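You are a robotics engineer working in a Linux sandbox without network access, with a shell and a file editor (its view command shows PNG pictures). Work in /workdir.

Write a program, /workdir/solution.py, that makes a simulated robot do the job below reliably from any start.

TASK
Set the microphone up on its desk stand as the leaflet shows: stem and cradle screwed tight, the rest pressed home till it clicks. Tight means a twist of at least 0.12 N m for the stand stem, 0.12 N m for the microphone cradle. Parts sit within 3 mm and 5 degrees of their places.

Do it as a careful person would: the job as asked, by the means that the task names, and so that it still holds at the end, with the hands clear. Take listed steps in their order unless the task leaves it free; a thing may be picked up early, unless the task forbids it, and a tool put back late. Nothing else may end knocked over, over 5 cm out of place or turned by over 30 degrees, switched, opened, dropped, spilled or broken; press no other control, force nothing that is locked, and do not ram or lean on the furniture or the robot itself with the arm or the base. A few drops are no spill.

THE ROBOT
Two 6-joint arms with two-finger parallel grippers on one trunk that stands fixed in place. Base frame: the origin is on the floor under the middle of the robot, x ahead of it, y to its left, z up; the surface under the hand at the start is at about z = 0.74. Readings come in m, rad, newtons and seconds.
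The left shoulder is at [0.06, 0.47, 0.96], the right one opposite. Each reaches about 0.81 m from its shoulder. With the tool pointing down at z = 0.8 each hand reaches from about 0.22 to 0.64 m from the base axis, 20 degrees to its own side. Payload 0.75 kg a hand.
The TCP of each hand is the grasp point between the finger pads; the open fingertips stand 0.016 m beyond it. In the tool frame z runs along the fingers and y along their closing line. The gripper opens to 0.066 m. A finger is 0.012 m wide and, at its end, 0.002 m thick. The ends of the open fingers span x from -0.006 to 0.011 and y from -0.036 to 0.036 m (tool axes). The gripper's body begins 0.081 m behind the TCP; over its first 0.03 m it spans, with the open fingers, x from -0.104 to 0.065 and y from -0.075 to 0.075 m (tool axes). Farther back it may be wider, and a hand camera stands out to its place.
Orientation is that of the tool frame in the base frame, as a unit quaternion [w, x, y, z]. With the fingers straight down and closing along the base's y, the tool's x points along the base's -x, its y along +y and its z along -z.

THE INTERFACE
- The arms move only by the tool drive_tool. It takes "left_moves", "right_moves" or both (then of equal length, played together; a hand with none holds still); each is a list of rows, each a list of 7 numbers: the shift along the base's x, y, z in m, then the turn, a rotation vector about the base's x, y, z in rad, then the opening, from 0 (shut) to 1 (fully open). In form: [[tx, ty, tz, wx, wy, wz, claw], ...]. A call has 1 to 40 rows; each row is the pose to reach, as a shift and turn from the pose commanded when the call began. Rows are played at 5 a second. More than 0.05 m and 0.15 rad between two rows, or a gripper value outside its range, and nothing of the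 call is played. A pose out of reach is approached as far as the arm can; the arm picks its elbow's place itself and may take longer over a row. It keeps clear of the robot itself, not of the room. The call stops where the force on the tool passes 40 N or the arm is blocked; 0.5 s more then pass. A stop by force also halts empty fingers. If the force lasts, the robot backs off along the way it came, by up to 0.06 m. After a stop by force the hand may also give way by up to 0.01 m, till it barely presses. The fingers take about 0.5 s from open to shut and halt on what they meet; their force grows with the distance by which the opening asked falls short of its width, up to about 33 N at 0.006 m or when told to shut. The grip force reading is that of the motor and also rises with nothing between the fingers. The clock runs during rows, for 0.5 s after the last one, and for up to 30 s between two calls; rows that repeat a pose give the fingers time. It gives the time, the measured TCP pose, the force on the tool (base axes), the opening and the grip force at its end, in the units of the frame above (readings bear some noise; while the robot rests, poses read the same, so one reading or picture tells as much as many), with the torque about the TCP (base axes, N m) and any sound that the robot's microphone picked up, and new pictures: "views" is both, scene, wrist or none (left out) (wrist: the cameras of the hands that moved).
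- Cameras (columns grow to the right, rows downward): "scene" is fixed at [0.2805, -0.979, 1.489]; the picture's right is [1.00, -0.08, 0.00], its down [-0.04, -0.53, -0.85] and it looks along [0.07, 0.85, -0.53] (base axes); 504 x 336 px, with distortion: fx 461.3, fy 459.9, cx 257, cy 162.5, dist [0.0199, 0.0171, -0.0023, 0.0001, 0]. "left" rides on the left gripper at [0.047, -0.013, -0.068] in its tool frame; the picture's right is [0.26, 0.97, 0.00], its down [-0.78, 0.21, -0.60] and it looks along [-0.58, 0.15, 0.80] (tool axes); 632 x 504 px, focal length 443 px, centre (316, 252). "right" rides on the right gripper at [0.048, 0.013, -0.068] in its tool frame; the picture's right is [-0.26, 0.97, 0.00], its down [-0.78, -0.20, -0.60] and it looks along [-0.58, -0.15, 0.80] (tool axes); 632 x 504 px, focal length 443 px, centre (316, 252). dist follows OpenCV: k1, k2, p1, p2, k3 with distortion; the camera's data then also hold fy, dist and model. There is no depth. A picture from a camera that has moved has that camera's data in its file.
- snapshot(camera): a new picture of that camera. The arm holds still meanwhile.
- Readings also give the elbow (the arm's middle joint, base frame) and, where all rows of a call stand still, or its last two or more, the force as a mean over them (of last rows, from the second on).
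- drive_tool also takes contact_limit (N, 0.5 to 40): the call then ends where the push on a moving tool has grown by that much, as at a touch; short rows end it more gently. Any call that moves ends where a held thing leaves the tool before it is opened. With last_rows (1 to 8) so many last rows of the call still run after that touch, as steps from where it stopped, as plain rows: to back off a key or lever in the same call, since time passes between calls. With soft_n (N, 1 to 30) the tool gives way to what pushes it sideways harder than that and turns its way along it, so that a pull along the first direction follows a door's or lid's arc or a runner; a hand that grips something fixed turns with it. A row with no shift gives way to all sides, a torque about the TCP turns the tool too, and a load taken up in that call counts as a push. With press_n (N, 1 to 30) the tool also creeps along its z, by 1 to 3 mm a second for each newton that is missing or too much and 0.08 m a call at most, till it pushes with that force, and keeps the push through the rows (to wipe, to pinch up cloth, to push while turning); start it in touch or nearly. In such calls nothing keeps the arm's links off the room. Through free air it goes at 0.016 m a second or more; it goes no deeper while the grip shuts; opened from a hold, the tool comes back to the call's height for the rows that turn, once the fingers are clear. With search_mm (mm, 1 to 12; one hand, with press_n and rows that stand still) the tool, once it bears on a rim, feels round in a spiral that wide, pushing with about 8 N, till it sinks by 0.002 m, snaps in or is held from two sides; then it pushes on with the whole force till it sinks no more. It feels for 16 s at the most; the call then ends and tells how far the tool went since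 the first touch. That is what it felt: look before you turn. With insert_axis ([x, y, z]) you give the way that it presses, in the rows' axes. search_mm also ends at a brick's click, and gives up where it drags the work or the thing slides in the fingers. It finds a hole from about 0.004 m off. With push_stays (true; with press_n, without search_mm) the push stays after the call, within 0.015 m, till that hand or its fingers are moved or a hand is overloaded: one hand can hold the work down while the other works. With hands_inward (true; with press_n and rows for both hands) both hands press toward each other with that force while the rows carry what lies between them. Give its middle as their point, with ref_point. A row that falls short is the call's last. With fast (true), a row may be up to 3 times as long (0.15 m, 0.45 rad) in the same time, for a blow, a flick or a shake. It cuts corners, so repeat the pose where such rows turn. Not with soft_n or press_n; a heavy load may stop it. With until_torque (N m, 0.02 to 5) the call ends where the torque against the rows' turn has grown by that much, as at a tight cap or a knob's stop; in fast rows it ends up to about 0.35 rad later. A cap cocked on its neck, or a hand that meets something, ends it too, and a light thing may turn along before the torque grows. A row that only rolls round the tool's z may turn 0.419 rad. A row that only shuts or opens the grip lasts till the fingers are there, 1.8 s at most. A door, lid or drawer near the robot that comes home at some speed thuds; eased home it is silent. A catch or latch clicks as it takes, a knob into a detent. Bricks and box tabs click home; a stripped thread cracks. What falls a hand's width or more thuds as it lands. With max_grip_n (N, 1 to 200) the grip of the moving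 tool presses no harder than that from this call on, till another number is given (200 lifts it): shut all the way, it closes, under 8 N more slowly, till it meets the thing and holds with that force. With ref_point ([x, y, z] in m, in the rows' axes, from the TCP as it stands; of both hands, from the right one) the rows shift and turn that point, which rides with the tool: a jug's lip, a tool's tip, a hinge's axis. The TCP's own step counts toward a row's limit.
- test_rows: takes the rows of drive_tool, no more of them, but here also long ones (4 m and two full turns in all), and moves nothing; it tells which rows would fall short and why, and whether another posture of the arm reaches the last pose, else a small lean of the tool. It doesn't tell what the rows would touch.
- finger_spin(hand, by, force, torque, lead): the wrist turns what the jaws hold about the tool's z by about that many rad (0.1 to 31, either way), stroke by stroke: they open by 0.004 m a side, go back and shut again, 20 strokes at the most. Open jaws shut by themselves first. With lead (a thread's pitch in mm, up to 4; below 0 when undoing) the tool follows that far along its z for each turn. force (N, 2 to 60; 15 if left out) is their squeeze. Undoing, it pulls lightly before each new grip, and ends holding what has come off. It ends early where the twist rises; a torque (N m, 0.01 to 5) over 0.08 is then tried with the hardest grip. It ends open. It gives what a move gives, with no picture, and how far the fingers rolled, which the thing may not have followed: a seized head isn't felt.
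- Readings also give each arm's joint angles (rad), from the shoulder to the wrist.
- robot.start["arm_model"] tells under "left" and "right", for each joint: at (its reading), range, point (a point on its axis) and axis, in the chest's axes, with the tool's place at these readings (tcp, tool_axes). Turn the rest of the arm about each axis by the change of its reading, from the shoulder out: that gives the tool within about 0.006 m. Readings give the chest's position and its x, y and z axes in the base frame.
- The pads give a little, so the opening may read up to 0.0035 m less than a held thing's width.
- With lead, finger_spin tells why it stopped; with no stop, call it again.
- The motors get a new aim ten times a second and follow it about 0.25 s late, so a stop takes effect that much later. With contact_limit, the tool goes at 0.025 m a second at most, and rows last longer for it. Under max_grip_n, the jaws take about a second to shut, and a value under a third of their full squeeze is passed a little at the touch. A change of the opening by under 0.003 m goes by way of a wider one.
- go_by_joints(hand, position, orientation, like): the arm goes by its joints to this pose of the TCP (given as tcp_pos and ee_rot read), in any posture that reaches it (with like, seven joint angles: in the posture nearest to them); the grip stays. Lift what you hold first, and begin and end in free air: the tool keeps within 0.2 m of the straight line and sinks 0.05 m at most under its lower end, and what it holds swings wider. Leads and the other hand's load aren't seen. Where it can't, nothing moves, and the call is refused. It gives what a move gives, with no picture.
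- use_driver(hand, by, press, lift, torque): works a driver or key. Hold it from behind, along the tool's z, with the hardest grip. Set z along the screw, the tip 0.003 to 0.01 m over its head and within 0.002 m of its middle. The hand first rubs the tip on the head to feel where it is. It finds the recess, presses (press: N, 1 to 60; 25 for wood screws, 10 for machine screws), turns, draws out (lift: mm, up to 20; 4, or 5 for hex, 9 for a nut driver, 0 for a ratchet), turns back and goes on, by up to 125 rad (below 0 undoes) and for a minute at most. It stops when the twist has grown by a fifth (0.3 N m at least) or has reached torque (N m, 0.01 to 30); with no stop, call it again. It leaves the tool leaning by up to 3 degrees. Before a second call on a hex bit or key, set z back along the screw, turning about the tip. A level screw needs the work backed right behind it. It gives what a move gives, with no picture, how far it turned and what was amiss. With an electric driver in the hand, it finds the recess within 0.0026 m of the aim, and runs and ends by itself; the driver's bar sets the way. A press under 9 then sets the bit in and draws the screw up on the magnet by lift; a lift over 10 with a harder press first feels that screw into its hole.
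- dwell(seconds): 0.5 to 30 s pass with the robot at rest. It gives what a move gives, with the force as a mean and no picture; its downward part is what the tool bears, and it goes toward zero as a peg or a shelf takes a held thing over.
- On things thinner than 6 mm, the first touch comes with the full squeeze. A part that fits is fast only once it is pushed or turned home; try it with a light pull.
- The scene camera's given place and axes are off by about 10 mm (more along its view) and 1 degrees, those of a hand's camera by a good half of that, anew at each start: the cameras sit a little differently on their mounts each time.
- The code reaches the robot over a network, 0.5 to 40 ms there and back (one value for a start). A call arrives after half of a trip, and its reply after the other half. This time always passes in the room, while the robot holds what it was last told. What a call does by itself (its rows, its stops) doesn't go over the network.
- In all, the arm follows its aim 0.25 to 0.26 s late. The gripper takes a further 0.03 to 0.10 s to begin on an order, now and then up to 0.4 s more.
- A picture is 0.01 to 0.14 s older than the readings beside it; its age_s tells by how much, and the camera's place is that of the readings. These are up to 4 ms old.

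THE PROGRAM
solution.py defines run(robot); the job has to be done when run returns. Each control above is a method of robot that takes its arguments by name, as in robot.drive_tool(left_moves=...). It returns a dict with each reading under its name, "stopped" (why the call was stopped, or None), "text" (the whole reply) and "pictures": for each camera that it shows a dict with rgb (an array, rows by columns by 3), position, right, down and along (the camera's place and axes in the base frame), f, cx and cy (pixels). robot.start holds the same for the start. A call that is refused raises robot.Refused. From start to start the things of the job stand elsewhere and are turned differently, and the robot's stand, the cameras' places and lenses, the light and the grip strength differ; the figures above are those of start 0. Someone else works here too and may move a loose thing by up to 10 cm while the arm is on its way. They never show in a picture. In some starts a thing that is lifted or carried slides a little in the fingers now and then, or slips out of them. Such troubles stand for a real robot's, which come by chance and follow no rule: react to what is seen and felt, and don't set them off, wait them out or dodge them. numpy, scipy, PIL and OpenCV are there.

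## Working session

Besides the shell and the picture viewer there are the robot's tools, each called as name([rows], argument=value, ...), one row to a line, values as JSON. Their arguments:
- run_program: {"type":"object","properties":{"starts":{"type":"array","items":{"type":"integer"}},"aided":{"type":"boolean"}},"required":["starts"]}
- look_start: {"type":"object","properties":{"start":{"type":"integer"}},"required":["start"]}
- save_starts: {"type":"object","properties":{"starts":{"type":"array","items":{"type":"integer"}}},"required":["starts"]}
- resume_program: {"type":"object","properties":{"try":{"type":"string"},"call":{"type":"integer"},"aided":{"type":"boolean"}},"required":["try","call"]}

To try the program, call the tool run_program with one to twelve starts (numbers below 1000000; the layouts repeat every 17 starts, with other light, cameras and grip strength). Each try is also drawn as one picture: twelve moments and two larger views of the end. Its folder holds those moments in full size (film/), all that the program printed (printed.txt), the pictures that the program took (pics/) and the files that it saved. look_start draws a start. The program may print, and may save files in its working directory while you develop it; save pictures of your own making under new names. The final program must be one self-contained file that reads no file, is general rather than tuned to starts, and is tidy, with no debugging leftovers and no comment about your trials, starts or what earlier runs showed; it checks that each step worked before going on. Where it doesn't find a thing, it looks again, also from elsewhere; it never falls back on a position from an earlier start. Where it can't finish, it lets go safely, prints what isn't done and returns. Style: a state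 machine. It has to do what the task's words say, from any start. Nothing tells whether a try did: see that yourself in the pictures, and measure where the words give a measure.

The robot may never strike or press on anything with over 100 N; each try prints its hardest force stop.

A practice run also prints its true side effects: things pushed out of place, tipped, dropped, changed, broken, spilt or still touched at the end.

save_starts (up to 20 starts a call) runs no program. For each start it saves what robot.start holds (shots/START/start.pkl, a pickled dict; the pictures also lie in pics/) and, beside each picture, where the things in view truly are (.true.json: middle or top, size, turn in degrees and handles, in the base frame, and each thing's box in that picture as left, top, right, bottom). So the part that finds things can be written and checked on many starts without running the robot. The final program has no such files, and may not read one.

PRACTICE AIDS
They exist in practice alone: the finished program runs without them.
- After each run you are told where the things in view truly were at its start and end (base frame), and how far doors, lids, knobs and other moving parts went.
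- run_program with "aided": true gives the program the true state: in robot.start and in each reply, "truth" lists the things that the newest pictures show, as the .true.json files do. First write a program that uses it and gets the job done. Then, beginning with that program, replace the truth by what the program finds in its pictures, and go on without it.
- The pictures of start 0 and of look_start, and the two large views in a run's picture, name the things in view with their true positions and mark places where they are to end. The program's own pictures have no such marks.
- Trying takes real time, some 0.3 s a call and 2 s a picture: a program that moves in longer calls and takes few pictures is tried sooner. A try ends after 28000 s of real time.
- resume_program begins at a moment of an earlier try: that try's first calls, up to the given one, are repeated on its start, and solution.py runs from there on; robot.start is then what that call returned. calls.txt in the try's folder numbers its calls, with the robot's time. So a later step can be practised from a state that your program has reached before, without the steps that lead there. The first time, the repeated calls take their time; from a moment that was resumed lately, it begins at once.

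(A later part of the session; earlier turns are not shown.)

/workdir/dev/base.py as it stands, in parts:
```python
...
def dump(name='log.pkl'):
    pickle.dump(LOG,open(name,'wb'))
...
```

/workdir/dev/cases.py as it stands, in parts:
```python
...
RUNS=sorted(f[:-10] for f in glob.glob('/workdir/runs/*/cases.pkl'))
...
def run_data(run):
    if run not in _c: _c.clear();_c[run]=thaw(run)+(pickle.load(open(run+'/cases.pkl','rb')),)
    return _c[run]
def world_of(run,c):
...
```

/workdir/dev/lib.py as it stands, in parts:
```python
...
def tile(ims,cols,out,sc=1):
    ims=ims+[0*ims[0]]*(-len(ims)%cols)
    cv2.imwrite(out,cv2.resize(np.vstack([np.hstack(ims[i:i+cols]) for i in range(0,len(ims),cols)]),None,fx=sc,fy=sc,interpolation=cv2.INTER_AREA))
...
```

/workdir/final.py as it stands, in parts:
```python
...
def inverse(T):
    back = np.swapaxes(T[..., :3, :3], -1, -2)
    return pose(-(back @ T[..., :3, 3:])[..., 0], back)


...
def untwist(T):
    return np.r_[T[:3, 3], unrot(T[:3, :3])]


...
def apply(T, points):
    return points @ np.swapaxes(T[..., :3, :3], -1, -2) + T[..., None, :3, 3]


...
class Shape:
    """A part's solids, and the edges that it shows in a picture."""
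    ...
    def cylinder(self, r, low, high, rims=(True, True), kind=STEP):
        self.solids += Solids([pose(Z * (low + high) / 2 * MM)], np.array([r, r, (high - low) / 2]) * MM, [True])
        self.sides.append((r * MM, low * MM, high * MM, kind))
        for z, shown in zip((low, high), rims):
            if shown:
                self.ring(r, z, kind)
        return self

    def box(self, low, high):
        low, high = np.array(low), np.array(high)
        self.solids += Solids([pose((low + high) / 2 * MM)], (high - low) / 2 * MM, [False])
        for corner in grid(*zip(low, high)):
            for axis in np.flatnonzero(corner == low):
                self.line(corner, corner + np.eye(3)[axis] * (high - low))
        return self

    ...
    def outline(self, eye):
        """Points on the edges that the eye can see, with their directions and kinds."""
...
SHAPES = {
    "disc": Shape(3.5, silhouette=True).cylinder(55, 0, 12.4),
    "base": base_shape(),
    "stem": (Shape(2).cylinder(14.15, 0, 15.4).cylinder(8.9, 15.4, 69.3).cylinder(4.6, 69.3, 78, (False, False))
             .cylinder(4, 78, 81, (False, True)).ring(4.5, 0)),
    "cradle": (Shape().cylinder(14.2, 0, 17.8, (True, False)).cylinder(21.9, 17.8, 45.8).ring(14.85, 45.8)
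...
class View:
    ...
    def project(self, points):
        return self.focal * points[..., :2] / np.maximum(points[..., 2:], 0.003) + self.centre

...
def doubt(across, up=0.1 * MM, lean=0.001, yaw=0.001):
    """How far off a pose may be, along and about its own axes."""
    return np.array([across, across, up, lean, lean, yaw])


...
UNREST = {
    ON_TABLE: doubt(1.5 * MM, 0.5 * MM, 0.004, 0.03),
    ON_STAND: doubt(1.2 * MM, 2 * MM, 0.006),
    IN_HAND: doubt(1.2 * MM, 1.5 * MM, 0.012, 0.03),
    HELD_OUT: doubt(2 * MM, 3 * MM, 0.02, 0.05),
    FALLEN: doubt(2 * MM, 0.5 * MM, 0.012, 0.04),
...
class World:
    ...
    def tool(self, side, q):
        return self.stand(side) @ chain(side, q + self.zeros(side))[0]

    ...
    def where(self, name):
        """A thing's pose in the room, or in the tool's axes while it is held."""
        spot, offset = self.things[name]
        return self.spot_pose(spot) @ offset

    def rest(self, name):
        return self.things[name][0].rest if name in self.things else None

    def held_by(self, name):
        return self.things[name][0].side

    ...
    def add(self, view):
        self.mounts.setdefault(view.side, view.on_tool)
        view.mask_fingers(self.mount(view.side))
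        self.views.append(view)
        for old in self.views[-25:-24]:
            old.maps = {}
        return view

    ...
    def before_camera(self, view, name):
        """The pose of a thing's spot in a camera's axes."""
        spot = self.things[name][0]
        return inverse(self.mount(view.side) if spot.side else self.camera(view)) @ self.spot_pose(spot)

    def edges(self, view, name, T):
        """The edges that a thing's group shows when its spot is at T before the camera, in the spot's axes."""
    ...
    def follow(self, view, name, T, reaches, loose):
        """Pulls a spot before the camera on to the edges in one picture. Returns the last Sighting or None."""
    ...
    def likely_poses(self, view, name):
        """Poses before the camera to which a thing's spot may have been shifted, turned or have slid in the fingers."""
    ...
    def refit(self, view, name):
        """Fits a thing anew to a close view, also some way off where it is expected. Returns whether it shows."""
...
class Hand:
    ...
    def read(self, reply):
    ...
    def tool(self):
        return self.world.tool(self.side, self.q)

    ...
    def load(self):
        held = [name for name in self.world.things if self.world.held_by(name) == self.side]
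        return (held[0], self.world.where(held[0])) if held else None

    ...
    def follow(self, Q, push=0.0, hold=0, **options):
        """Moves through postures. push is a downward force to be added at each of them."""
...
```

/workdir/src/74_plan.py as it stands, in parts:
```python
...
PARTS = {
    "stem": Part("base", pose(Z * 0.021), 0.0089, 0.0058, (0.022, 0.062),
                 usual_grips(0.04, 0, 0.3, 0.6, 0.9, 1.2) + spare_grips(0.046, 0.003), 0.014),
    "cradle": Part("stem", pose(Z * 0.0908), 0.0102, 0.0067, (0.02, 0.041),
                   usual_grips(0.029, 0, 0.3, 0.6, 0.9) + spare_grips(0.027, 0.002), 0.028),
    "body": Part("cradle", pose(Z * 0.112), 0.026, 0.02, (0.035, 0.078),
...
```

View /tmp/a.jpg

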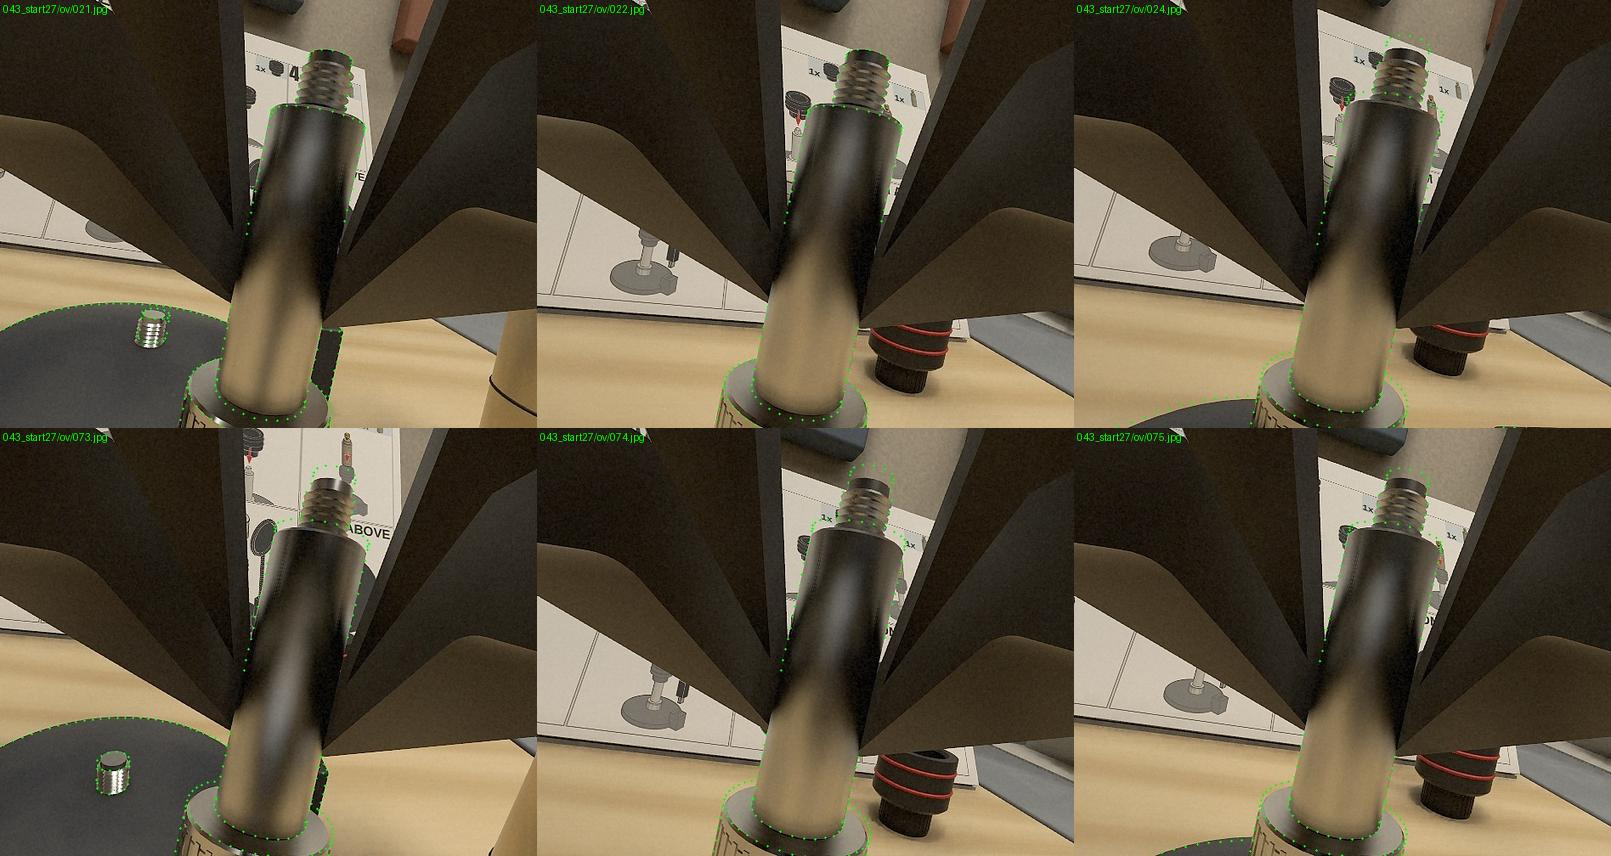

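```bash
cd /workdir && cat dev/replay.py dev/cases.py dev/b4.py dev/b5.py; export OMP_NUM_THREADS=1 OPENBLAS_NUM_THREADS=1; (python dev/replay.py '043_start2[37]' > /tmp/f1 2>&1 & python dev/replay.py '043_start2[89]' > /tmp/f2 2>&1; wait; python dev/replay.py '043_start30' >> /tmp/f1 2>&1 & python dev/replay.py '043_start31' >> /tmp/f2 2>&1; wait; tail -n 4 /tmp/f1 /tmp/f2)
```

```text
# replays a recorded run with its own program; dumps the world before each refit
import sys,pickle,glob,copy,os,io,contextlib,numpy as np
def replay(run):
    src=open(run+'/solution.py').read();src=src[:src.index('import pickle, time, os')]
    G={'__name__':'m'};exec(src,G);d=pickle.load(open(run+'/state.pkl','rb'));V=d['views']
    shots=[v for v in V];calls=iter(d['log']);st={'k':0,'n':0}
    def shot(v):
        T=G['chain'](v['side'],v['q'])[0]@v['on_tool']
        return dict(rgb=v['rgb'],position=T[:3,3],right=T[:3,0],down=T[:3,1],along=T[:3,2],f=v['focal'],cx=316,cy=252)
    class Done(BaseException): pass
    class R:
        start={}
        Refused=KeyError
        def __getattr__(s,name):
            def f(**k):
                try: n,kk,r=next(calls)
                except StopIteration: raise Done
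                st['n']+=1
                if n!=name: print('diverged',st['n'],n,name,file=sys.stderr);raise Done
                r=dict(r)
                if name=='snapshot': r['pictures']={k['camera']:shot(V[len(job.world.views)])}
                return r
            return f
    for v in V[:2]:
        s=v['side'];T=G['chain'](s,v['q'])[0];t=G['unrot'](T[:3,:3]);a=np.linalg.norm(t)
        R.start.update({s+'_joint angles':np.insert(v['q']*G['JOINT_SIGN'][s],2,0),s+'_tcp_pos':T[:3,3],s+'_ee_rot':np.r_[np.cos(a/2),np.sin(a/2)*t/a],s+'_gripper_width':v['width'],s+'_wrist_force':np.zeros(3),s+'_wrist_torque':np.zeros(3)})
        R.start.setdefault('pictures',{})[s]=shot(v)
    job=G['Job'](R());w=job.world;cases=[];refit=w.refit
    def state(): 
        f=sys._getframe()
        while f.f_back.f_code.co_name!='run': f=f.f_back
        return f.f_code.co_name
    def refit2(view,name):
        spots={id(s):s for s,_ in w.things.values()}
        c=dict(k=w.views.index(view),call=st['n'],name=name,state=state(),part=job.name,x=w.x[:36].copy(),things={n:(id(s),o) for n,(s,o) in w.things.items()},
               spots={i:(s.guess,w.x[s.index].copy(),s.rest,s.side) for i,s in spots.items()},q={s:h.q for s,h in job.hands.items()})
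        c['ok']=refit(view,name);c['after']=w.where(name);c['seen']=w.before_camera(view,name);cases.append(c);return c['ok']
    w.refit=refit2
    try:
        with contextlib.redirect_stdout(io.StringIO()): job.run()
    except Done: pass
    pickle.dump(cases,open(run+'/cases.pkl','wb'));print(run,st['n'],len(d['log']),len(cases))
for pat in sys.argv[1:]:
    for run in sorted(glob.glob('/workdir/runs/%s'%pat)): replay(run)
exec(open('/workdir/dev/lib.py').read())
RUNS=sorted(f[:-10] for f in glob.glob('/workdir/runs/*/cases.pkl'))
_c={}
def run_data(run):
    if run not in _c: _c.clear();_c[run]=thaw(run)+(pickle.load(open(run+'/cases.pkl','rb')),)
    return _c[run]
def world_of(run,c):
    V,d,_=run_data(run);w=World();w.x=c['x'].copy();w.mounts=d['mounts'];w.spread=np.ones(36)*1e-5;x0=w.x.copy();spots={}
    for i,(guess,x,rest,side) in c['spots'].items():
        spots[i]=Spot(guess,len(w.x)+np.arange(6),rest,side);w.x=np.r_[w.x,x];w.spread=np.r_[w.spread,UNREST[rest]]
    w.things={n:(spots[i],o) for n,(i,o) in c['things'].items()};x0=np.r_[x0,w.x[36:]]
    def solve(tolerance=60.):
        c=np.r_[x0,np.zeros(len(w.x)-len(x0))]
        H,g=np.diag(w.spread**-2),-(w.x-c)/w.spread**2
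        for view in w.views:
            if not view.block or np.abs(w.x[view.block[0]]-view.block[3]).max()>.001: view.block=w.linearise(view,tolerance)
            index,block,pull,at=view.block;H[np.ix_(index,index)]+=block;g[index]+=pull-block@(w.x[index]-at)
        w.x=w.x+np.linalg.solve(H,g)
    w.solve=solve;v=V[c['k']];v.sightings,v.block={},None
    for o in V: 
        if o is not v: o.maps={}
    w.add(v);return w,v
def ov(w,v,names,sc=1,gamma=.7):
    im=cv2.resize((255*(v.rgb[...,::-1]/255.)**gamma).astype(np.uint8),None,fx=sc,fy=sc,interpolation=cv2.INTER_CUBIC)
    for n in names:
        T=w.before_camera(v,n)
        for u in v.project(apply(T,w.edges(v,n,T)[0])):
            if (abs(u)<2000).all(): cv2.circle(im,tuple(((u+.5)*sc).astype(int).tolist()),1,(0,255,0),-1)
    return np.ascontiguousarray(im[::-1,::-1])
exec(open('/workdir/dev/cases.py').read())
from collections import defaultdict
part=int(sys.argv[1]);TT=defaultdict(list);R={}
for run in RUNS[part::2]:
    V,d,C=run_data(run)
    for i,c in enumerate(C):
        w,v=world_of(run,c);n=c['name'];A=w.before_camera(v,n);t=time.time();ok=w.refit(v,n);TT[n].append(time.time()-t);B=w.before_camera(v,n)
        s=v.sightings.get(w.things[n][0]);R[run,i]=(ok,B,s and s.quality)
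        e=untwist(inverse(c['seen'])@B);f=untwist(inverse(A)@B)
        if n not in('base','shield'): e[5]=0
        if ok!=c['ok'] or abs(e[:3]).max()>.003 or abs(e[3:]).max()>.05:
            print(run[-11:],'v%d'%c['k'],n,c['state'],c['ok'],ok,s and 'q%.2f/%d'%(s.quality,s.count),'new',(f[:3]*1e3).round(0),np.degrees(f[3:]).round(0),'old',(untwist(inverse(A)@c['seen'])[:3]*1e3).round(0))
print({n:round(np.mean(x),2) for n,x in TT.items()});pickle.dump(R,open('/tmp/ref%d.pkl'%part,'wb'))
exec(open('/workdir/dev/cases.py').read())
ims=[]
for a in sys.argv[3:]:
    run,k,*n=a.split(':');run='/workdir/runs/'+run;V,d,C=run_data(run);c=[c for c in C if c['k']==int(k) and (not n or c['name']==n[0])][0]
    w,v=world_of(run,c);w.refit(v,c['name']);im=ov(w,v,[c['name']]);cv2.putText(im,a,(5,20),0,.7,(0,255,0),2);ims.append(im)
tile(ims,int(sys.argv[1]),'/tmp/a.jpg',float(sys.argv[2]))
==> /tmp/f1 <==
diverged 465 snapshot drive_tool
/workdir/runs/043_start23 465 501 81
/workdir/runs/043_start27 678 678 140
/workdir/runs/043_start30 521 521 121

==> /tmp/f2 <==
/workdir/runs/043_start28 501 501 123
/workdir/runs/043_start29 437 437 101
/workdir/runs/043_start31 410 410 101
```

```bash
cd /workdir && cat > dev/c1.py <<'E'
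exec(open('/workdir/dev/cases.py').read())
run='/workdir/runs/'+sys.argv[1];V,d,C=run_data(run);c=[c for c in C if c['k']==int(sys.argv[2]) and c['name']==sys.argv[3]][0];name=c['name']
w,v=world_of(run,c);E=w.before_camera(v,name);loose=UNREST[w.rest(name)]
print('camera in spot',inverse(E)[:3,3])
def show(s):
    e=untwist(inverse(E)@s.pose);print('q%.2f/%d sup %.1f'%(s.quality,s.count,s.support),(e[:3]*1e3).round(1),np.degrees(e[3:]).round(1),'sd',(np.sqrt(np.diag(np.linalg.inv(s.H+np.diag((loose*10)**-2.))))*[1e3,1e3,1e3,57,57,57]).round(2))
s0=w.follow(v,name,E,(7,5,3),loose);show(s0);print()
R=sorted(filter(None,(w.follow(v,name,T,(12,7),loose) for T in w.likely_poses(v,name))),key=lambda s:-s.support)
F=[w.follow(v,name,s.pose,(7,5,3),loose) for s in R[:6]]
for s in F: show(s)
def pic(T):
    sc=3;im=cv2.resize((255*(v.rgb[...,::-1]/255.)**.6).astype(np.uint8),None,fx=sc,fy=sc,interpolation=cv2.INTER_CUBIC);U=v.project(apply(T,w.edges(v,name,T)[0]))
    for u in U:
        if (abs(u)<2000).all(): cv2.circle(im,tuple(((u+.5)*sc).astype(int).tolist()),2,(0,255,0),-1)
    return im[::-1,::-1]
y0,y1,x0,x1=[int(a)*3 for a in sys.argv[4:8]]
cv2.imwrite('/tmp/a.jpg',np.vstack([pic(T)[y0:y1,x0:x1] for T in (E,s0.pose,F[0].pose)]))
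E
python dev/c1.py 043_start27 21 base 340 504 0 430
```

```text
camera in spot [-0.0047 -0.1385  0.0842]
q0.61/65 sup 32.8 [-1.5  2.6  0.7] [ 0.6 -0.1 -2.6] sd [0.24 0.94 0.39 0.31 0.31 1.12]

q0.64/67 sup 36.4 [-0.7  4.   0.2] [ 0.7  0.1 -2.5] sd [0.24 0.78 0.3  0.29 0.28 0.99]
q0.64/67 sup 36.4 [-1.5  2.1  0.4] [ 1.2 -0.3 -1.9] sd [0.23 0.84 0.31 0.31 0.28 0.99]
q0.66/68 sup 37.8 [-1.5  1.2  0.5] [ 1.5 -0.3 -0.8] sd [0.22 0.83 0.32 0.31 0.28 0.94]
q0.66/66 sup 37.2 [-1.5  1.6  0.5] [ 1.3 -0.2 -1.3] sd [0.22 0.86 0.32 0.31 0.28 0.98]
q0.60/64 sup 31.8 [-0.6  2.5  0.7] [ 0.7  0.  -0.6] sd [0.28 2.88 1.2  0.35 0.34 3.26]
q0.68/62 sup 35.9 [-1.6 -0.2  0.9] [ 1.6 -0.5 15.6] sd [0.68 2.36 1.1  0.37 0.3  1.57]
```

View /tmp/a.jpg

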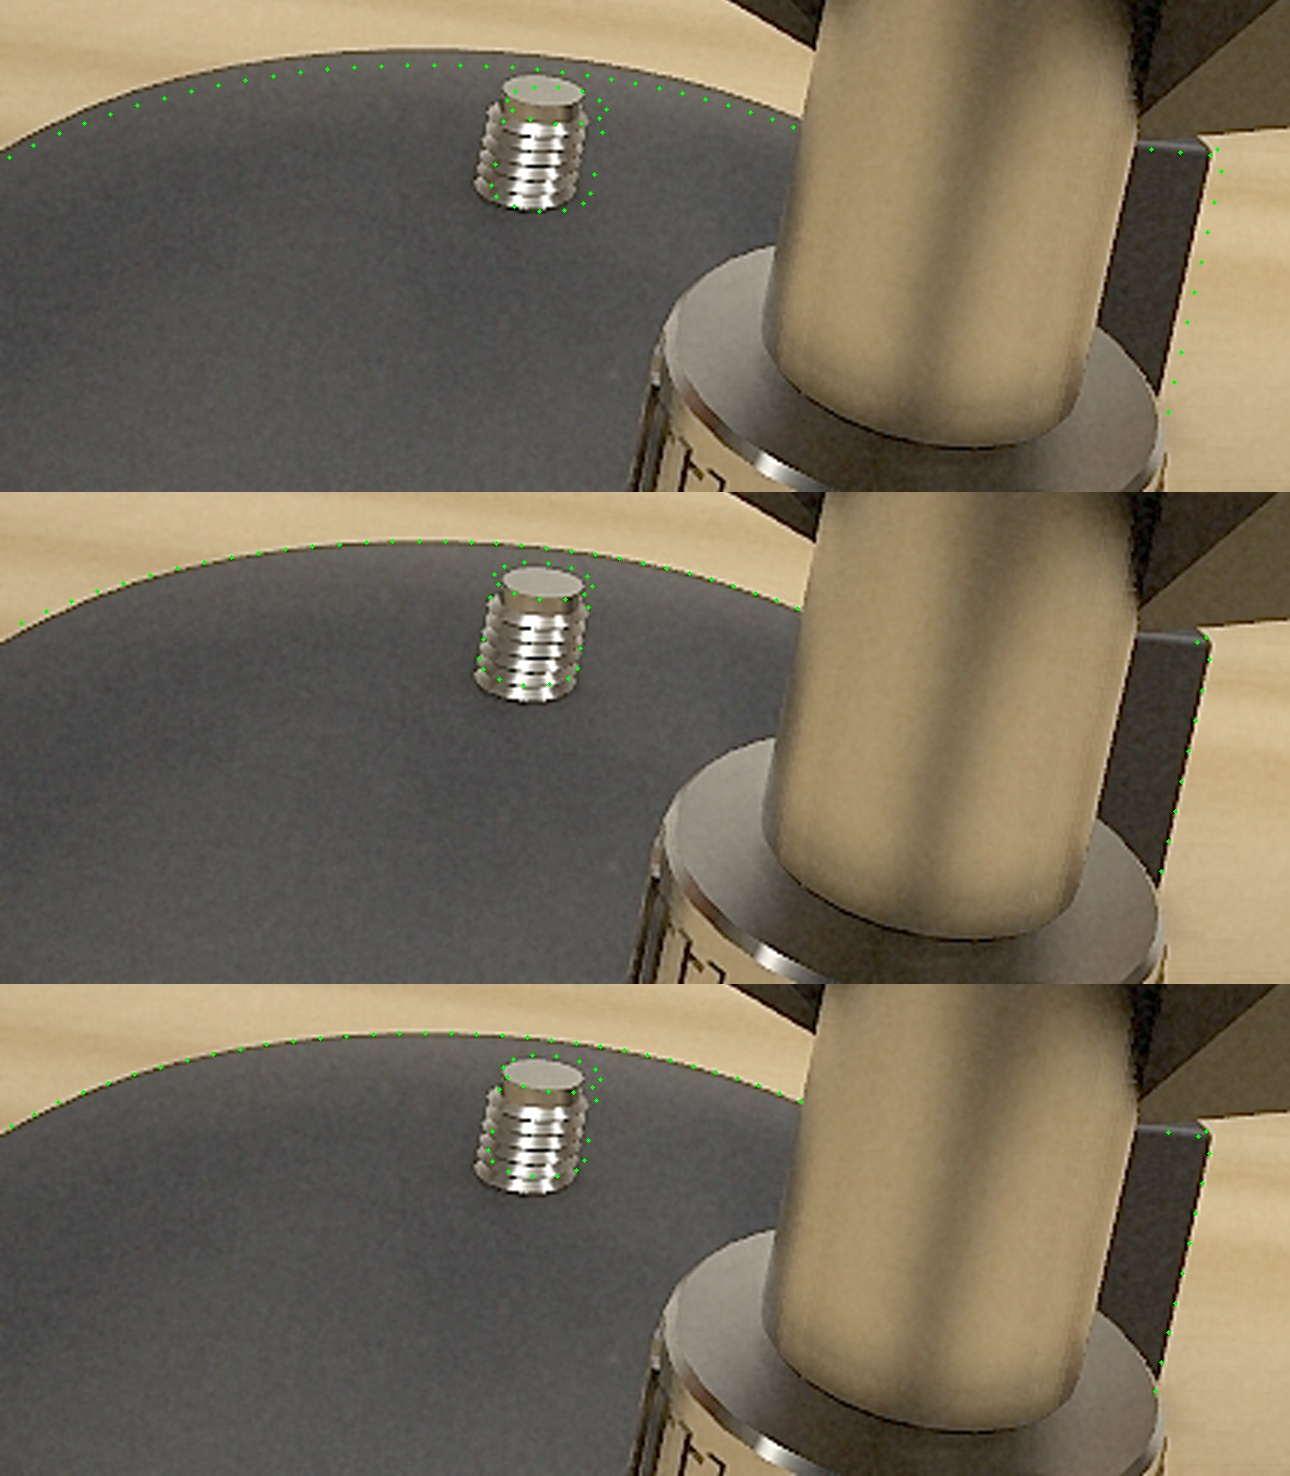

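```bash
cd /workdir && for s in 28 30; do sed -n '/pick shield/,/press shield/p' runs/043_start$s/log.txt | grep -v "follow F[24]" | cut -c1-180; done
```

```text
== 397 t713 pick shield left
  v84 c402 r shield q0.77/149 d[-0.   1.2 -0.1][ 0.  -0.1  0.2]
  v85 c405 r shield q0.64/89 d[0.7 0.2 0.1][0.  0.1 0.3]
     grip w0.0055
  v86 c409 r shield q0.69/54 d[ 0.8 -0.  -0.1][-0.2  0.1 -0.8]
== 409 t735 carry shield right
  v87 c412 r base q0.38/239 d[ 0.2 -0.2  0.5][0.  0.1 0.1] shield q0.54/56 d[-0.1  0.4  0.3][0.3 0.1 0. ] off[109.1 -19.9   1.1] l34.1
  v88 c414 r shield q0.44/55 d[-0.5 -0.   0.1][ 0.1 -0.1  0.3] base q0.44/159 d[ 0.5  0.2 -0.7][0.1 0.  0. ] off[-0.4 -0.7 29.7] l0.3
== 414 t748 enter shield right
  v89 c416 r shield q0.42/55 d[ 0.1 -0.   0.1][ 0.  -0.1  0. ] base q0.42/182 d[-0.4 -0.   0.2][0.  0.1 0. ] off[ 0.3 -0.1 17.3] l0.3
     follow F0.2 Fz 4.5 off[ 0.3 -0.2 15.2]
     follow F0.2 Fz 6.1 off[-0.2  0.2 15.2]
  v90 c421 r shield q0.41/55 d[-0.1  0.1  0.2][ 0.1  0.1 -0.1] base q0.42/195 d[-0.2 -0.2 -0.1][0.  0.1 0. ] off[ 0.7  0.1 15.3] l1.2
  v91 c425 r shield q0.51/59 d[ 6.5  2.8 -0.2][ 2.3 -6.   2. ] base q0.41/174 d[ 0.2 -0.  -0.1][0. 0. 0.] off[ 6.1  2.6 18.1] l6.4
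  v92 c429 r shield q0.47/58 d[-0.2 -0.1  0.1][0. 0. 0.] base q0.34/152 d[-0.4 -0.1  0.3][-0.1  0.   0. ] off[-1.3 -0.1 17.8] l0.2
     follow F0.2 Fz 3.1 off[-1.5  1.2 14.9]
     follow F0.2 Fz 5.1 off[-1.6  1.2 14.8]
  v93 c434 r shield q0.50/58 d[-0.4  0.5  0.1][0.4 0.2 0.1] base q0.37/156 d[ 0.2  0.3 -0.1][0.1 0.  0. ] off[-0.4  1.7 14.4] l1.3
  v94 c444 r shield q0.44/58 d[ 0.1 -0.5  0.1][-0.3 -0.2  0. ] base q0.38/126 d[-0.1 -0.3  0. ][-0.1  0.   0. ] off[-1.3 -0.  19.4] l0.3
  v95 c453 r shield q0.44/58 d[ 0.1 -0.2 -0. ][-0.2  0.   0. ] base q0.36/125 d[ 0.  -0.1  0.2][0. 0. 0.] off[-1.4  0.3 19.4] l0.2
  v96 c460 r shield q0.44/58 d[-0.  -0.1  0. ][-0.1 -0.1  0. ] base q0.33/154 d[ 0.2 -0.1  0.1][-0.2 -0.1  0. ] off[-1.4 -0.1 18. ] l0.2
     follow F0.2 Fz 3.6 off[-1.6  0.7 15.8]
     follow F0.2 Fz 6.0 off[-1.4  0.9 14.4]
     follow F0.2 Fz 7.1 off[-1.8  1.  14.1]
  v97 c466 r shield q0.38/59 d[-0.1  0.3  0. ][ 0.2 -0.1  0.4] base q0.37/152 d[ 0.1  0.1 -0.2][0.2 0.  0. ] off[ 0.4  1.5 13.8] l1.2
  v98 c469 r shield q0.57/55 d[-7.4 -2.6  1.1][-2.4  7.1 -1.5] base q0.31/160 d[-1.5 -0.3  0.1][-0.2 -0.2  0. ] off[-6.3 -2.2 19.2] l7.6
  v99 c476 r shield q0.52/55 d[ 0.3 -0.2  0. ][-0.2 -0.2  0. ] base q0.39/158 d[ 0.8  0.3 -0.1][0.1 0.2 0. ] off[-1.6 -0.6 19.5] l0.3
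  v100 c484 r shield q0.53/55 d[ 0.2 -0.3  0.1][-0.3 -0.2 -0.1] base q0.40/156 d[ 0.5  0.1 -0.2][0.1 0.  0. ] off[-1.4 -0.2 18.6] l0.1
     follow F0.2 Fz 2.2 off[-1.1 -0.1 15.1]
     follow F0.2 Fz 4.3 off[-0.1 -0.3 12.4]
     follow F0.2 Fz 5.8 off[-0.7  0.6 12.3]
  v101 c489 r shield q0.47/55 d[-0.5  0.2 -0.1][0.3 0.2 0.1] base q0.39/185 d[ 0.  -0.   0.1][0. 0. 0.] off[ 1.6 -0.6  3.5] l1.4
== 489 t823 press shield right
== 409 t728 pick shield left
  v86 c413 l shield q0.76/112 d[ 0.3 -0.3  0.3][0.  0.  1.8]
  v87 c416 l shield q0.64/70 d[-1.1  0.6 -0.5][ 0.  -0.1 -1.4]
     grip w0.0055
  v88 c420 l shield q0.64/26 d[-0.5 -0.2  0. ][-0.3 -0.3  0. ]
== 420 t746 carry shield left
== 420 t746 hand_over shield left
  v89 c423 l shield q0.73/26 d[ 0.  -0.1 -0. ][0. 0. 0.]
  v90 c426 r shield q0.55/149 d[3.  0.1 1.6][ -0.4   0.4 -10. ]
  v91 c429 r shield q0.47/94 d[-0.4  0.1 -0.1][-0.1  0.2 -0.3]
     grip w0.0055
  v92 c434 r shield q0.48/73 d[ 0.1 -0.  -0.7][0.1 0.2 0. ]
== 434 t771 carry shield right
  v93 c438 r base q0.40/187 d[ 0.4 -0.6  0.3][ 0.   0.  -0.5] shield q0.44/73 d[-0.  -0.3 -0.1][ 0.   0.5 -1.3] off[ 103.1 -126.     1.4] l33.3
  v94 c440 r shield q0.52/73 d[-0.1 -0.   0.2][-0.2 -0.4  1. ] base q0.44/137 d[ 1.6 -0.4 -0.1][-0.1 -0.1  0. ] off[-0.4 -0.1 29.2] l0.7
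== 440 t786 enter shield right
  v95 c443 r shield q0.47/72 d[ 0.1  0.2 -0.1][ 0.3  0.2 -0.9] base q0.38/121 d[-0.3 -0.2  0.1][-0.1  0.   0. ] off[ 0.6  1.3 18. ] l0.5
  v96 c449 r shield q0.48/73 d[ 0.1 -0.  -0. ][ 0.   0.1 -0.1] base q0.34/131 d[-0.4  0.2  0. ][0. 0. 0.] off[-0.5  0.5 18.7] l0.3
     follow F0.2 Fz 3.7 off[ 0.4 -0.7 13.3]
     follow F0.2 Fz 4.8 off[0.5 0.4 7.6]
     follow F0.2 Fz 4.1 off[0.8 0.2 1.6]
  v97 c453 r shield q0.45/73 d[0.1 0.1 0. ][ 0.1 -0.1 -0.3] base q0.38/108 d[-0.2 -0.7  0. ][-0.3  0.  -2.5] off[1.  3.7 1.6] l0.6
  v98 c457 r shield q0.49/72 d[-0.2 -0.1  0. ][-0.1  0.   0.3] base q0.34/126 d[ 0.2  0.6 -0.1][0.2 0.  0. ] off[-0.5 -0.1 18. ] l0.1
     follow F0.2 Fz 3.8 off[-0.3 -0.9 14.6]
     follow F0.2 Fz 6.5 off[-1.2 -0.3 14.5]
  v99 c462 r shield q0.47/72 d[0.2 0.  0.2][ 0.  -0.2 -0.2] base q0.36/122 d[-0.5  0.7 -0.2][0.2 0.  0. ] off[-1.1 -0.9 14.3] l0.2
  v100 c470 r shield q0.47/71 d[-0.1 -0.   0. ][ 0.   0.2 -0.5] base q0.41/125 d[ 0.3 -0.2  0.4][0. 0. 0.] off[-1.5  0.8 19.7] l0.6
  v101 c473 r shield q0.48/72 d[-0.2  0.1  0.1][0.  0.  0.4] base q0.37/130 d[-0.  -0.1 -0.1][0. 0. 0.] off[-0.6 -0.  18.8] l0.2
     follow F0.2 Fz 2.3 off[-0.1  1.6 16.3]
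     follow F0.2 Fz 4.7 off[-0.1  0.6 14.4]
     follow F0.2 Fz 6.2 off[-0.8  1.1 14.3]
  v102 c479 r shield q0.47/72 d[-0.1  0.1  0.3][ 0.  -0.2  0. ] base q0.37/124 d[ 0.1  0.  -0.3][-0.1  0.   0. ] off[-0.7  1.4 14.5] l0.6
  v103 c482 r shield q0.45/75 d[-1.3  0.5  0.6][ 0.3  0.7 -4. ] base q0.35/123 d[-0.2  0.2  0.3][0.1 0.  0. ] off[ 0.   0.2 19. ] l0.8
     follow F0.2 Fz 3.6 off[ 3.1  0.6 16.4]
     follow F0.2 Fz 3.8 off[ 2.9  0.5 14.8]
     follow F0.2 Fz 5.0 off[ 2.3  0.8 14.4]
  v104 c488 r shield q0.46/74 d[-0.1 -0.2  0.5][-0.2  0.5 -2.4] base q0.38/92 d[-0.4 -0.9 -0.3][-0.2  0.1  0. ] off[ 1.9  1.7 15.1] l0.8
  v105 c492 r shield q0.47/73 d[ 0.2 -0.  -0. ][0. 0. 0.] base q0.36/97 d[0.2 0.4 0.2][ 0.3 -0.1  0. ] off[ 0.4  0.3 19.7] l0.4
     follow F0.2 Fz 3.1 off[ 0.  -0.1 17.7]
     follow F0.2 Fz 4.2 off[-0.4  0.2 15.1]
     follow F0.2 Fz 6.3 off[-0.8  0.4 15. ]
  v106 c498 r shield q0.45/74 d[ 2.5 -0.8 -0.5][-0.3 -0.7 -2.5] base q0.37/110 d[ 0.5 -0.6 -0.4][-0.4  0.   2.5] off[ 1.3 -2.8 14.3] l0.9
  v107 c502 r shield q0.44/74 d[0.1 0.  0. ][ 0.   0.  -0.1] base q0.42/113 d[ 0.2 -0.2  0.4][ 0.2 -0.1  0. ] off[-0.5  1.  19. ] l0.4
     follow F0.2 Fz 3.6 off[-0.  -0.5 16.4]
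     follow F0.2 Fz 3.9 off[-0.1  0.  13.5]
     follow F0.2 Fz 3.9 off[-0.   0.9  9.8]
     follow F0.2 Fz 3.4 off[0.1 1.  7.2]
     follow F0.2 Fz 4.9 off[0.2 0.7 3.6]
  v108 c508 r shield q0.43/75 d[0.  0.3 0. ][ 0.2 -0.1  0. ] base q0.39/98 d[-0.2  0.4  0. ][0.1 0.  0. ] off[0.4 0.7 3.6] l0.4
== 508 t858 press shield right
```

```bash
cd /workdir && cat > dev/c2.py <<'E'
# raw pictures with the recorded fits: c2.py cols scale y0 y1 x0 x1 run:view ...
exec(open('/workdir/dev/cases.py').read())
ims=[];y0,y1,x0,x1=map(int,sys.argv[3:7]);sc=2
for a in sys.argv[7:]:
    run,k=a.split(':');run='/workdir/runs/'+run;V,d,C=run_data(run);cs=[c for c in C if c['k']==int(k)]
    w,v=world_of(run,cs[-1]);im=cv2.resize((255*(v.rgb[...,::-1]/255.)**.55).astype(np.uint8),None,fx=sc,fy=sc,interpolation=cv2.INTER_CUBIC)
    for c,col in zip(cs,((0,255,0),(0,0,255))):
        for u in v.project(apply(c['seen'],w.edges(v,c['name'],c['seen'])[0])):
            if (abs(u)<2000).all(): cv2.circle(im,tuple(((u+.5)*sc).astype(int).tolist()),1,col,-1)
    im=np.ascontiguousarray(im[::-1,::-1][y0*sc:y1*sc,x0*sc:x1*sc]);cv2.putText(im,a,(5,20),0,.7,(0,255,0),2);ims.append(im)
tile(ims,int(sys.argv[1]),'/tmp/a.jpg',float(sys.argv[2]))
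E
python dev/c2.py 4 0.85 0 504 220 460 043_start28:90 043_start28:91 043_start28:97 043_start28:98
```

```text
(no output)
```

View /tmp/a.jpg

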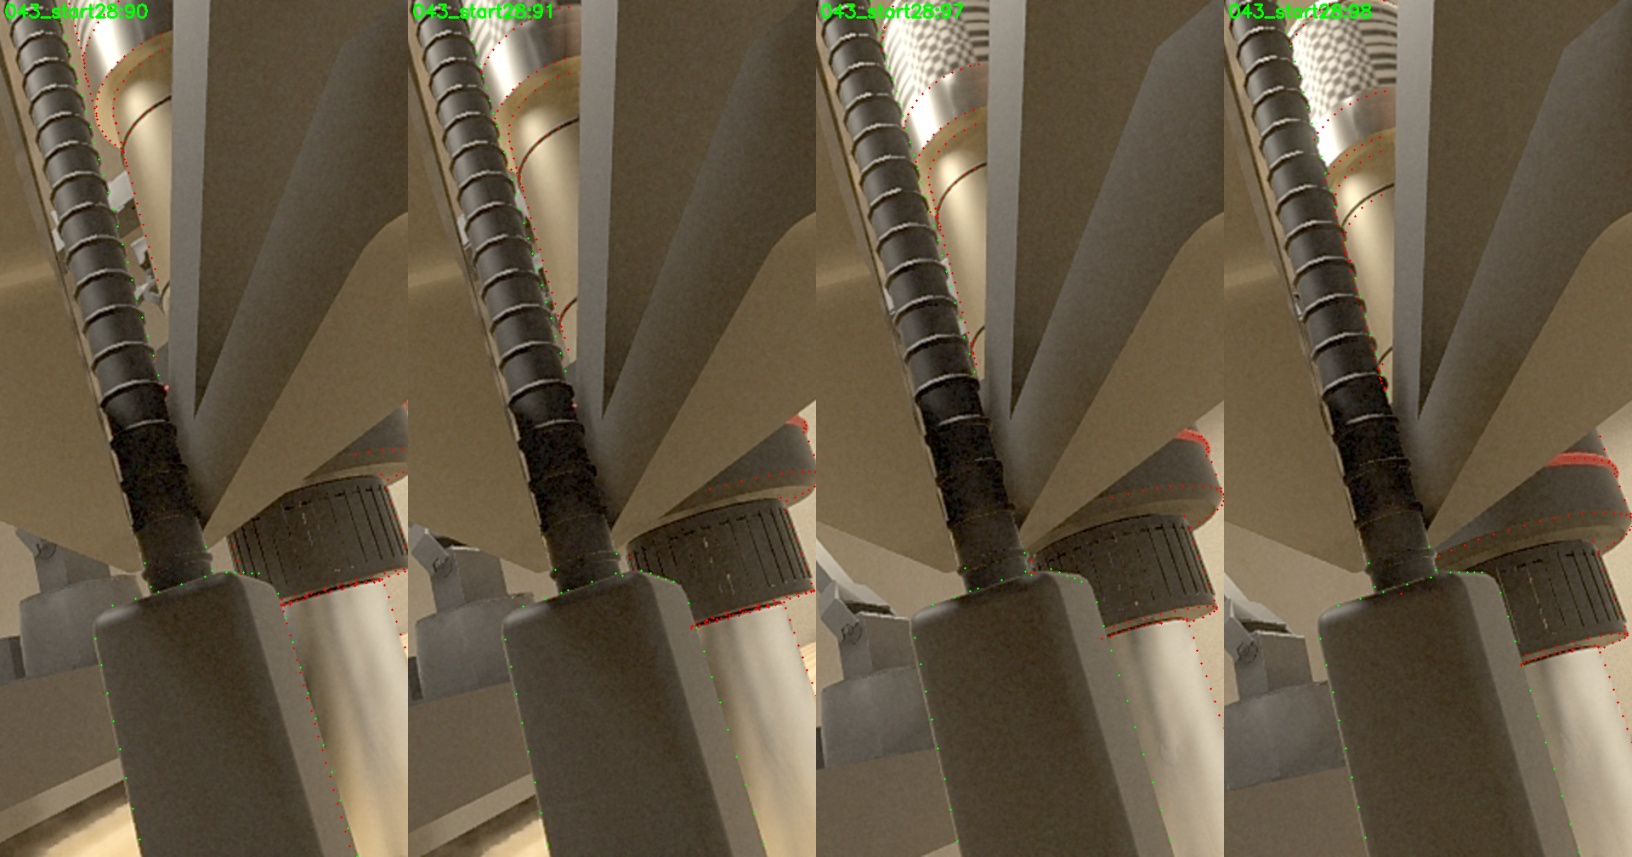

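```bash
cd /workdir && cat > dev/c3.py <<'E'
exec(open('/workdir/dev/cases.py').read())
def make(rt,zt,r,z0,z1):
    s=Shape(3.5).cylinder(55,0,12.4).box((49.5,-10.7,0),(70.9,10.7,35.1));return s
bare=make(0,0,0,0,0);ims=[]
stud=Shape(1.2).cylinder(4.2,27.7,29.9,(False,True)).cylinder(5.3,19.5,27.7,(True,False))
for run in RUNS:
    V,d,C=run_data(run)
    for c in [c for c in C if c['name']=='base' and c['part']=='stem' and c['state'] in('enter','carry')][:1]:
        w,v=world_of(run,c);SHAPES['base']=bare;E=w.before_camera(v,'base')
        s=w.follow(v,'base',E,(9,7,5,3,3),doubt(.002,.001,.002,.01))
        if not s: continue
        T=s.pose;eye=inverse(T)[:3,3];sc=6;u0=v.project(apply(T,np.array([[0,0,.025]])))[0]
        M=np.array([[sc,0,150-sc*u0[0]],[0,sc,150-sc*u0[1]]]);im=cv2.warpAffine((255*(v.rgb[...,::-1]/255.)**.7).astype(np.uint8),M,(300,300),flags=cv2.INTER_CUBIC)
        for u in v.project(apply(T,stud.outline(eye)[0])): cv2.circle(im,tuple((M@np.r_[u,1]+.5).astype(int).tolist()),1,(0,255,0),-1)
        im=np.ascontiguousarray(im[::-1,::-1]);cv2.putText(im,'%s %d el%.0f'%(run[-11:],s.count,np.degrees(np.arctan2(eye[2]-.025,np.hypot(*eye[:2])))),(5,15),0,.5,(0,255,0),1);ims.append(im)
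tile(ims,5,'/tmp/a.jpg',1)
E
python dev/c3.py
```

```text
(no output)
```

View /tmp/a.jpg

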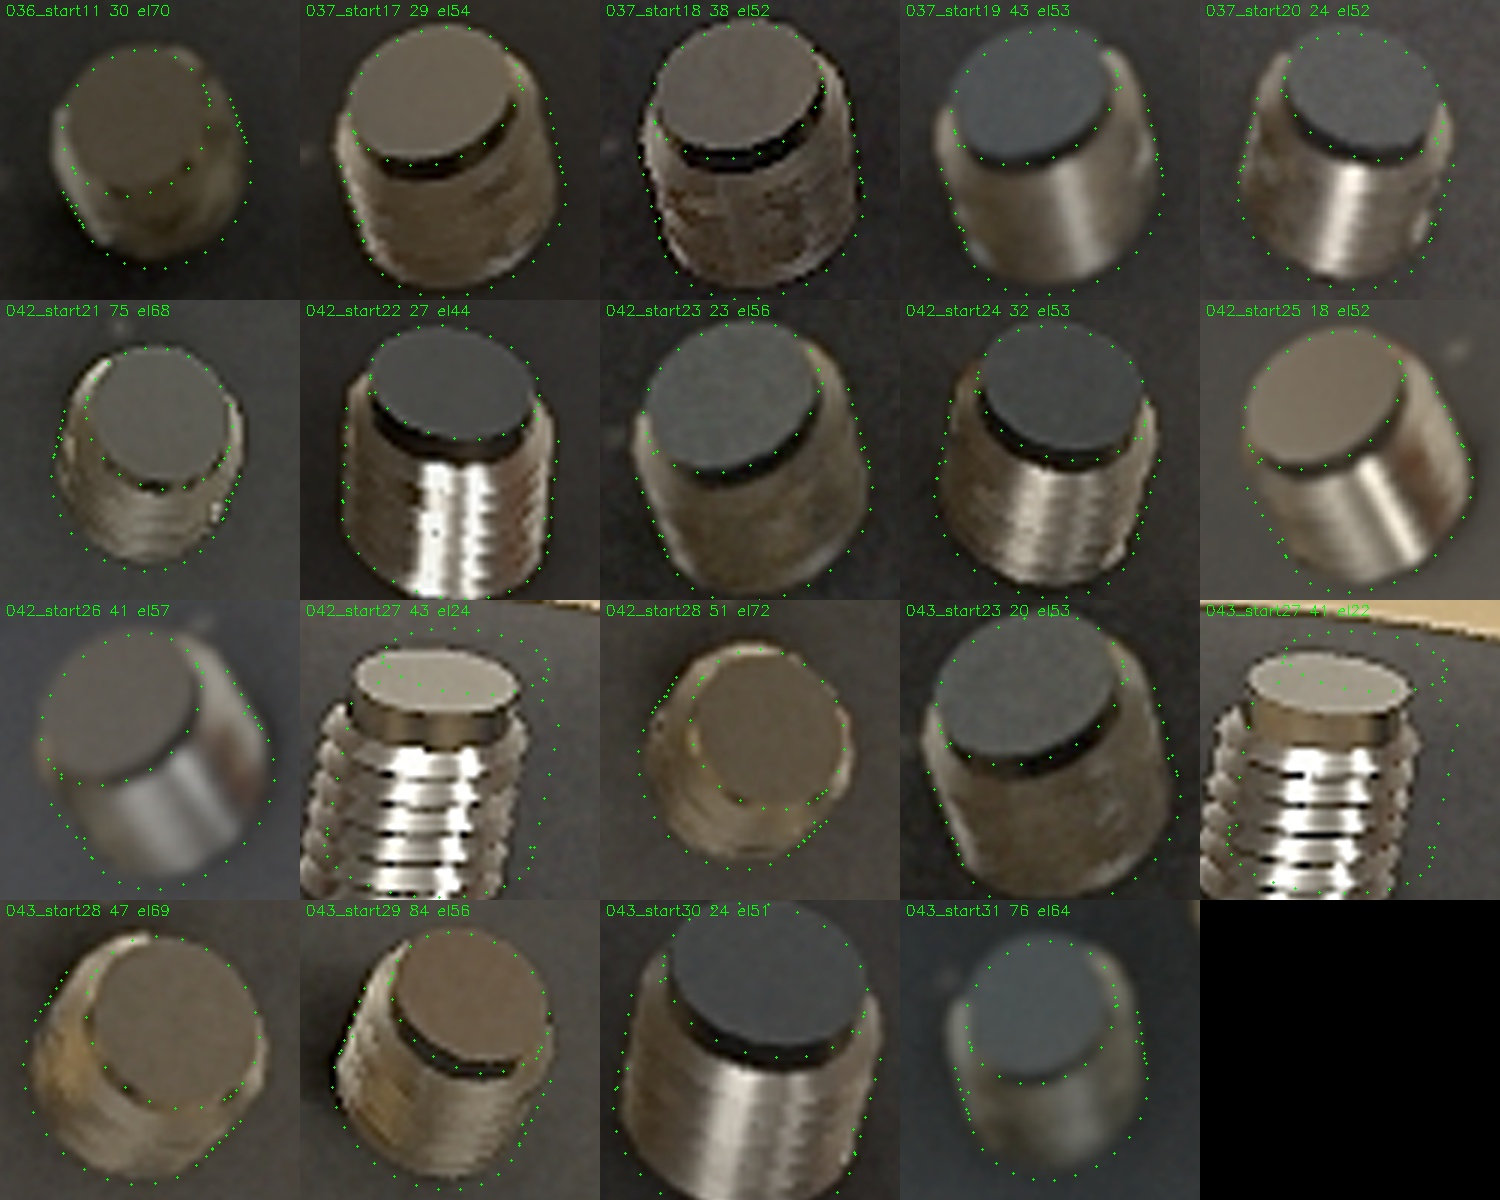

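```bash
cd /workdir && cat > dev/ep.py <<'E'
# belief error at the posture in which a part really went in: ep.py half [patchfile]
exec(open('/workdir/dev/cases.py').read())
if len(sys.argv)>2: exec(open(sys.argv[2]).read())
out={}
for run in RUNS[int(sys.argv[1])::2]:
    V,d,C=run_data(run)
    for part in PARTS:
        idx=[i for i,c in enumerate(C) if c['part']==part and c['state'] in('enter','carry')]
        if not idx or (run[-11:],part) in(('042_start27','shield'),('042_start27','stem'),('042_start28','body')): continue
        last=idx[-1];first=last
        while C[first-1]['part']==part and C[first-1]['state'] in('enter','carry'): first-=1
        if C[first-1]['spots'][C[first-1]['things'][C[first-1]['name']][0]][3]: first-=1
        w,v=world_of(run,C[first]);side=w.held_by(part);qin=V[C[last]['k']].q;errs=[]
        for c in C[first:last+1]:
            if V[c['k']] is not v:
                v=V[c['k']];v.sightings,v.block={},None;w.add(v)
            ok=w.refit(v,c['name'])
            T=inverse(w.where('base')@PARTS[part].seat)@w.tool(side,qin)@w.where(part)
            errs.append((c['k'],c['name'],ok,*(T[:3,3]*1e3)))
        out[run[-11:],part]=errs
pickle.dump(out,open('/tmp/ep%s.pkl'%sys.argv[1],'wb'))
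E
cat > dev/ep.sh <<'E'
export OMP_NUM_THREADS=1 OPENBLAS_NUM_THREADS=1; cd /workdir
python dev/ep.py 0 $1 & python dev/ep.py 1 $1; wait
python - <<'F'
import pickle,numpy as np
o={**pickle.load(open('/tmp/ep0.pkl','rb')),**pickle.load(open('/tmp/ep1.pkl','rb'))}
for part in 'stem cradle body grille shield'.split():
    E=[];bad=[]
    for (r,p),errs in sorted(o.items()):
        if p!=part: continue
        per={}
        for k,n,ok,x,y,z in errs: per[k]=np.hypot(x,y) if ok else 99
        e=list(per.values())[2:];E.append([np.sqrt(np.mean(np.square(e))),max(e)])
        if max(e)>1.5: bad.append('%s:%.1f/%.1f'%(r[1:3]+r[-3:].replace('t',''),*E[-1]))
    E=np.array(E);print(part,len(E),'mean rms %.2f mean max %.2f'%tuple(E.mean(0)),*bad)
F
E
time sh dev/ep.sh
```

```text
stem 18 mean rms 0.77 mean max 0.98 4223:1.4/1.9 4327:4.3/5.7
cradle 18 mean rms 1.01 mean max 1.16 4227:8.3/8.8
body 17 mean rms 0.80 mean max 0.92 3718:2.2/2.7 4328:1.6/1.7
grille 17 mean rms 1.08 mean max 1.15 3611:4.7/5.0 4223:2.0/2.0 4328:2.3/2.5
shield 15 mean rms 2.24 mean max 2.83 3611:2.7/3.6 3717:1.8/2.3 3718:1.4/2.2 3720:3.5/4.0 4221:1.7/1.8 4222:4.1/5.1 4223:1.0/1.6 4224:1.2/2.0 4225:2.2/2.8 4327:1.2/1.6 4328:7.1/8.4 4330:2.9/3.9
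real	2m47.544s
user	5m7.871s
sys	0m1.678s
```

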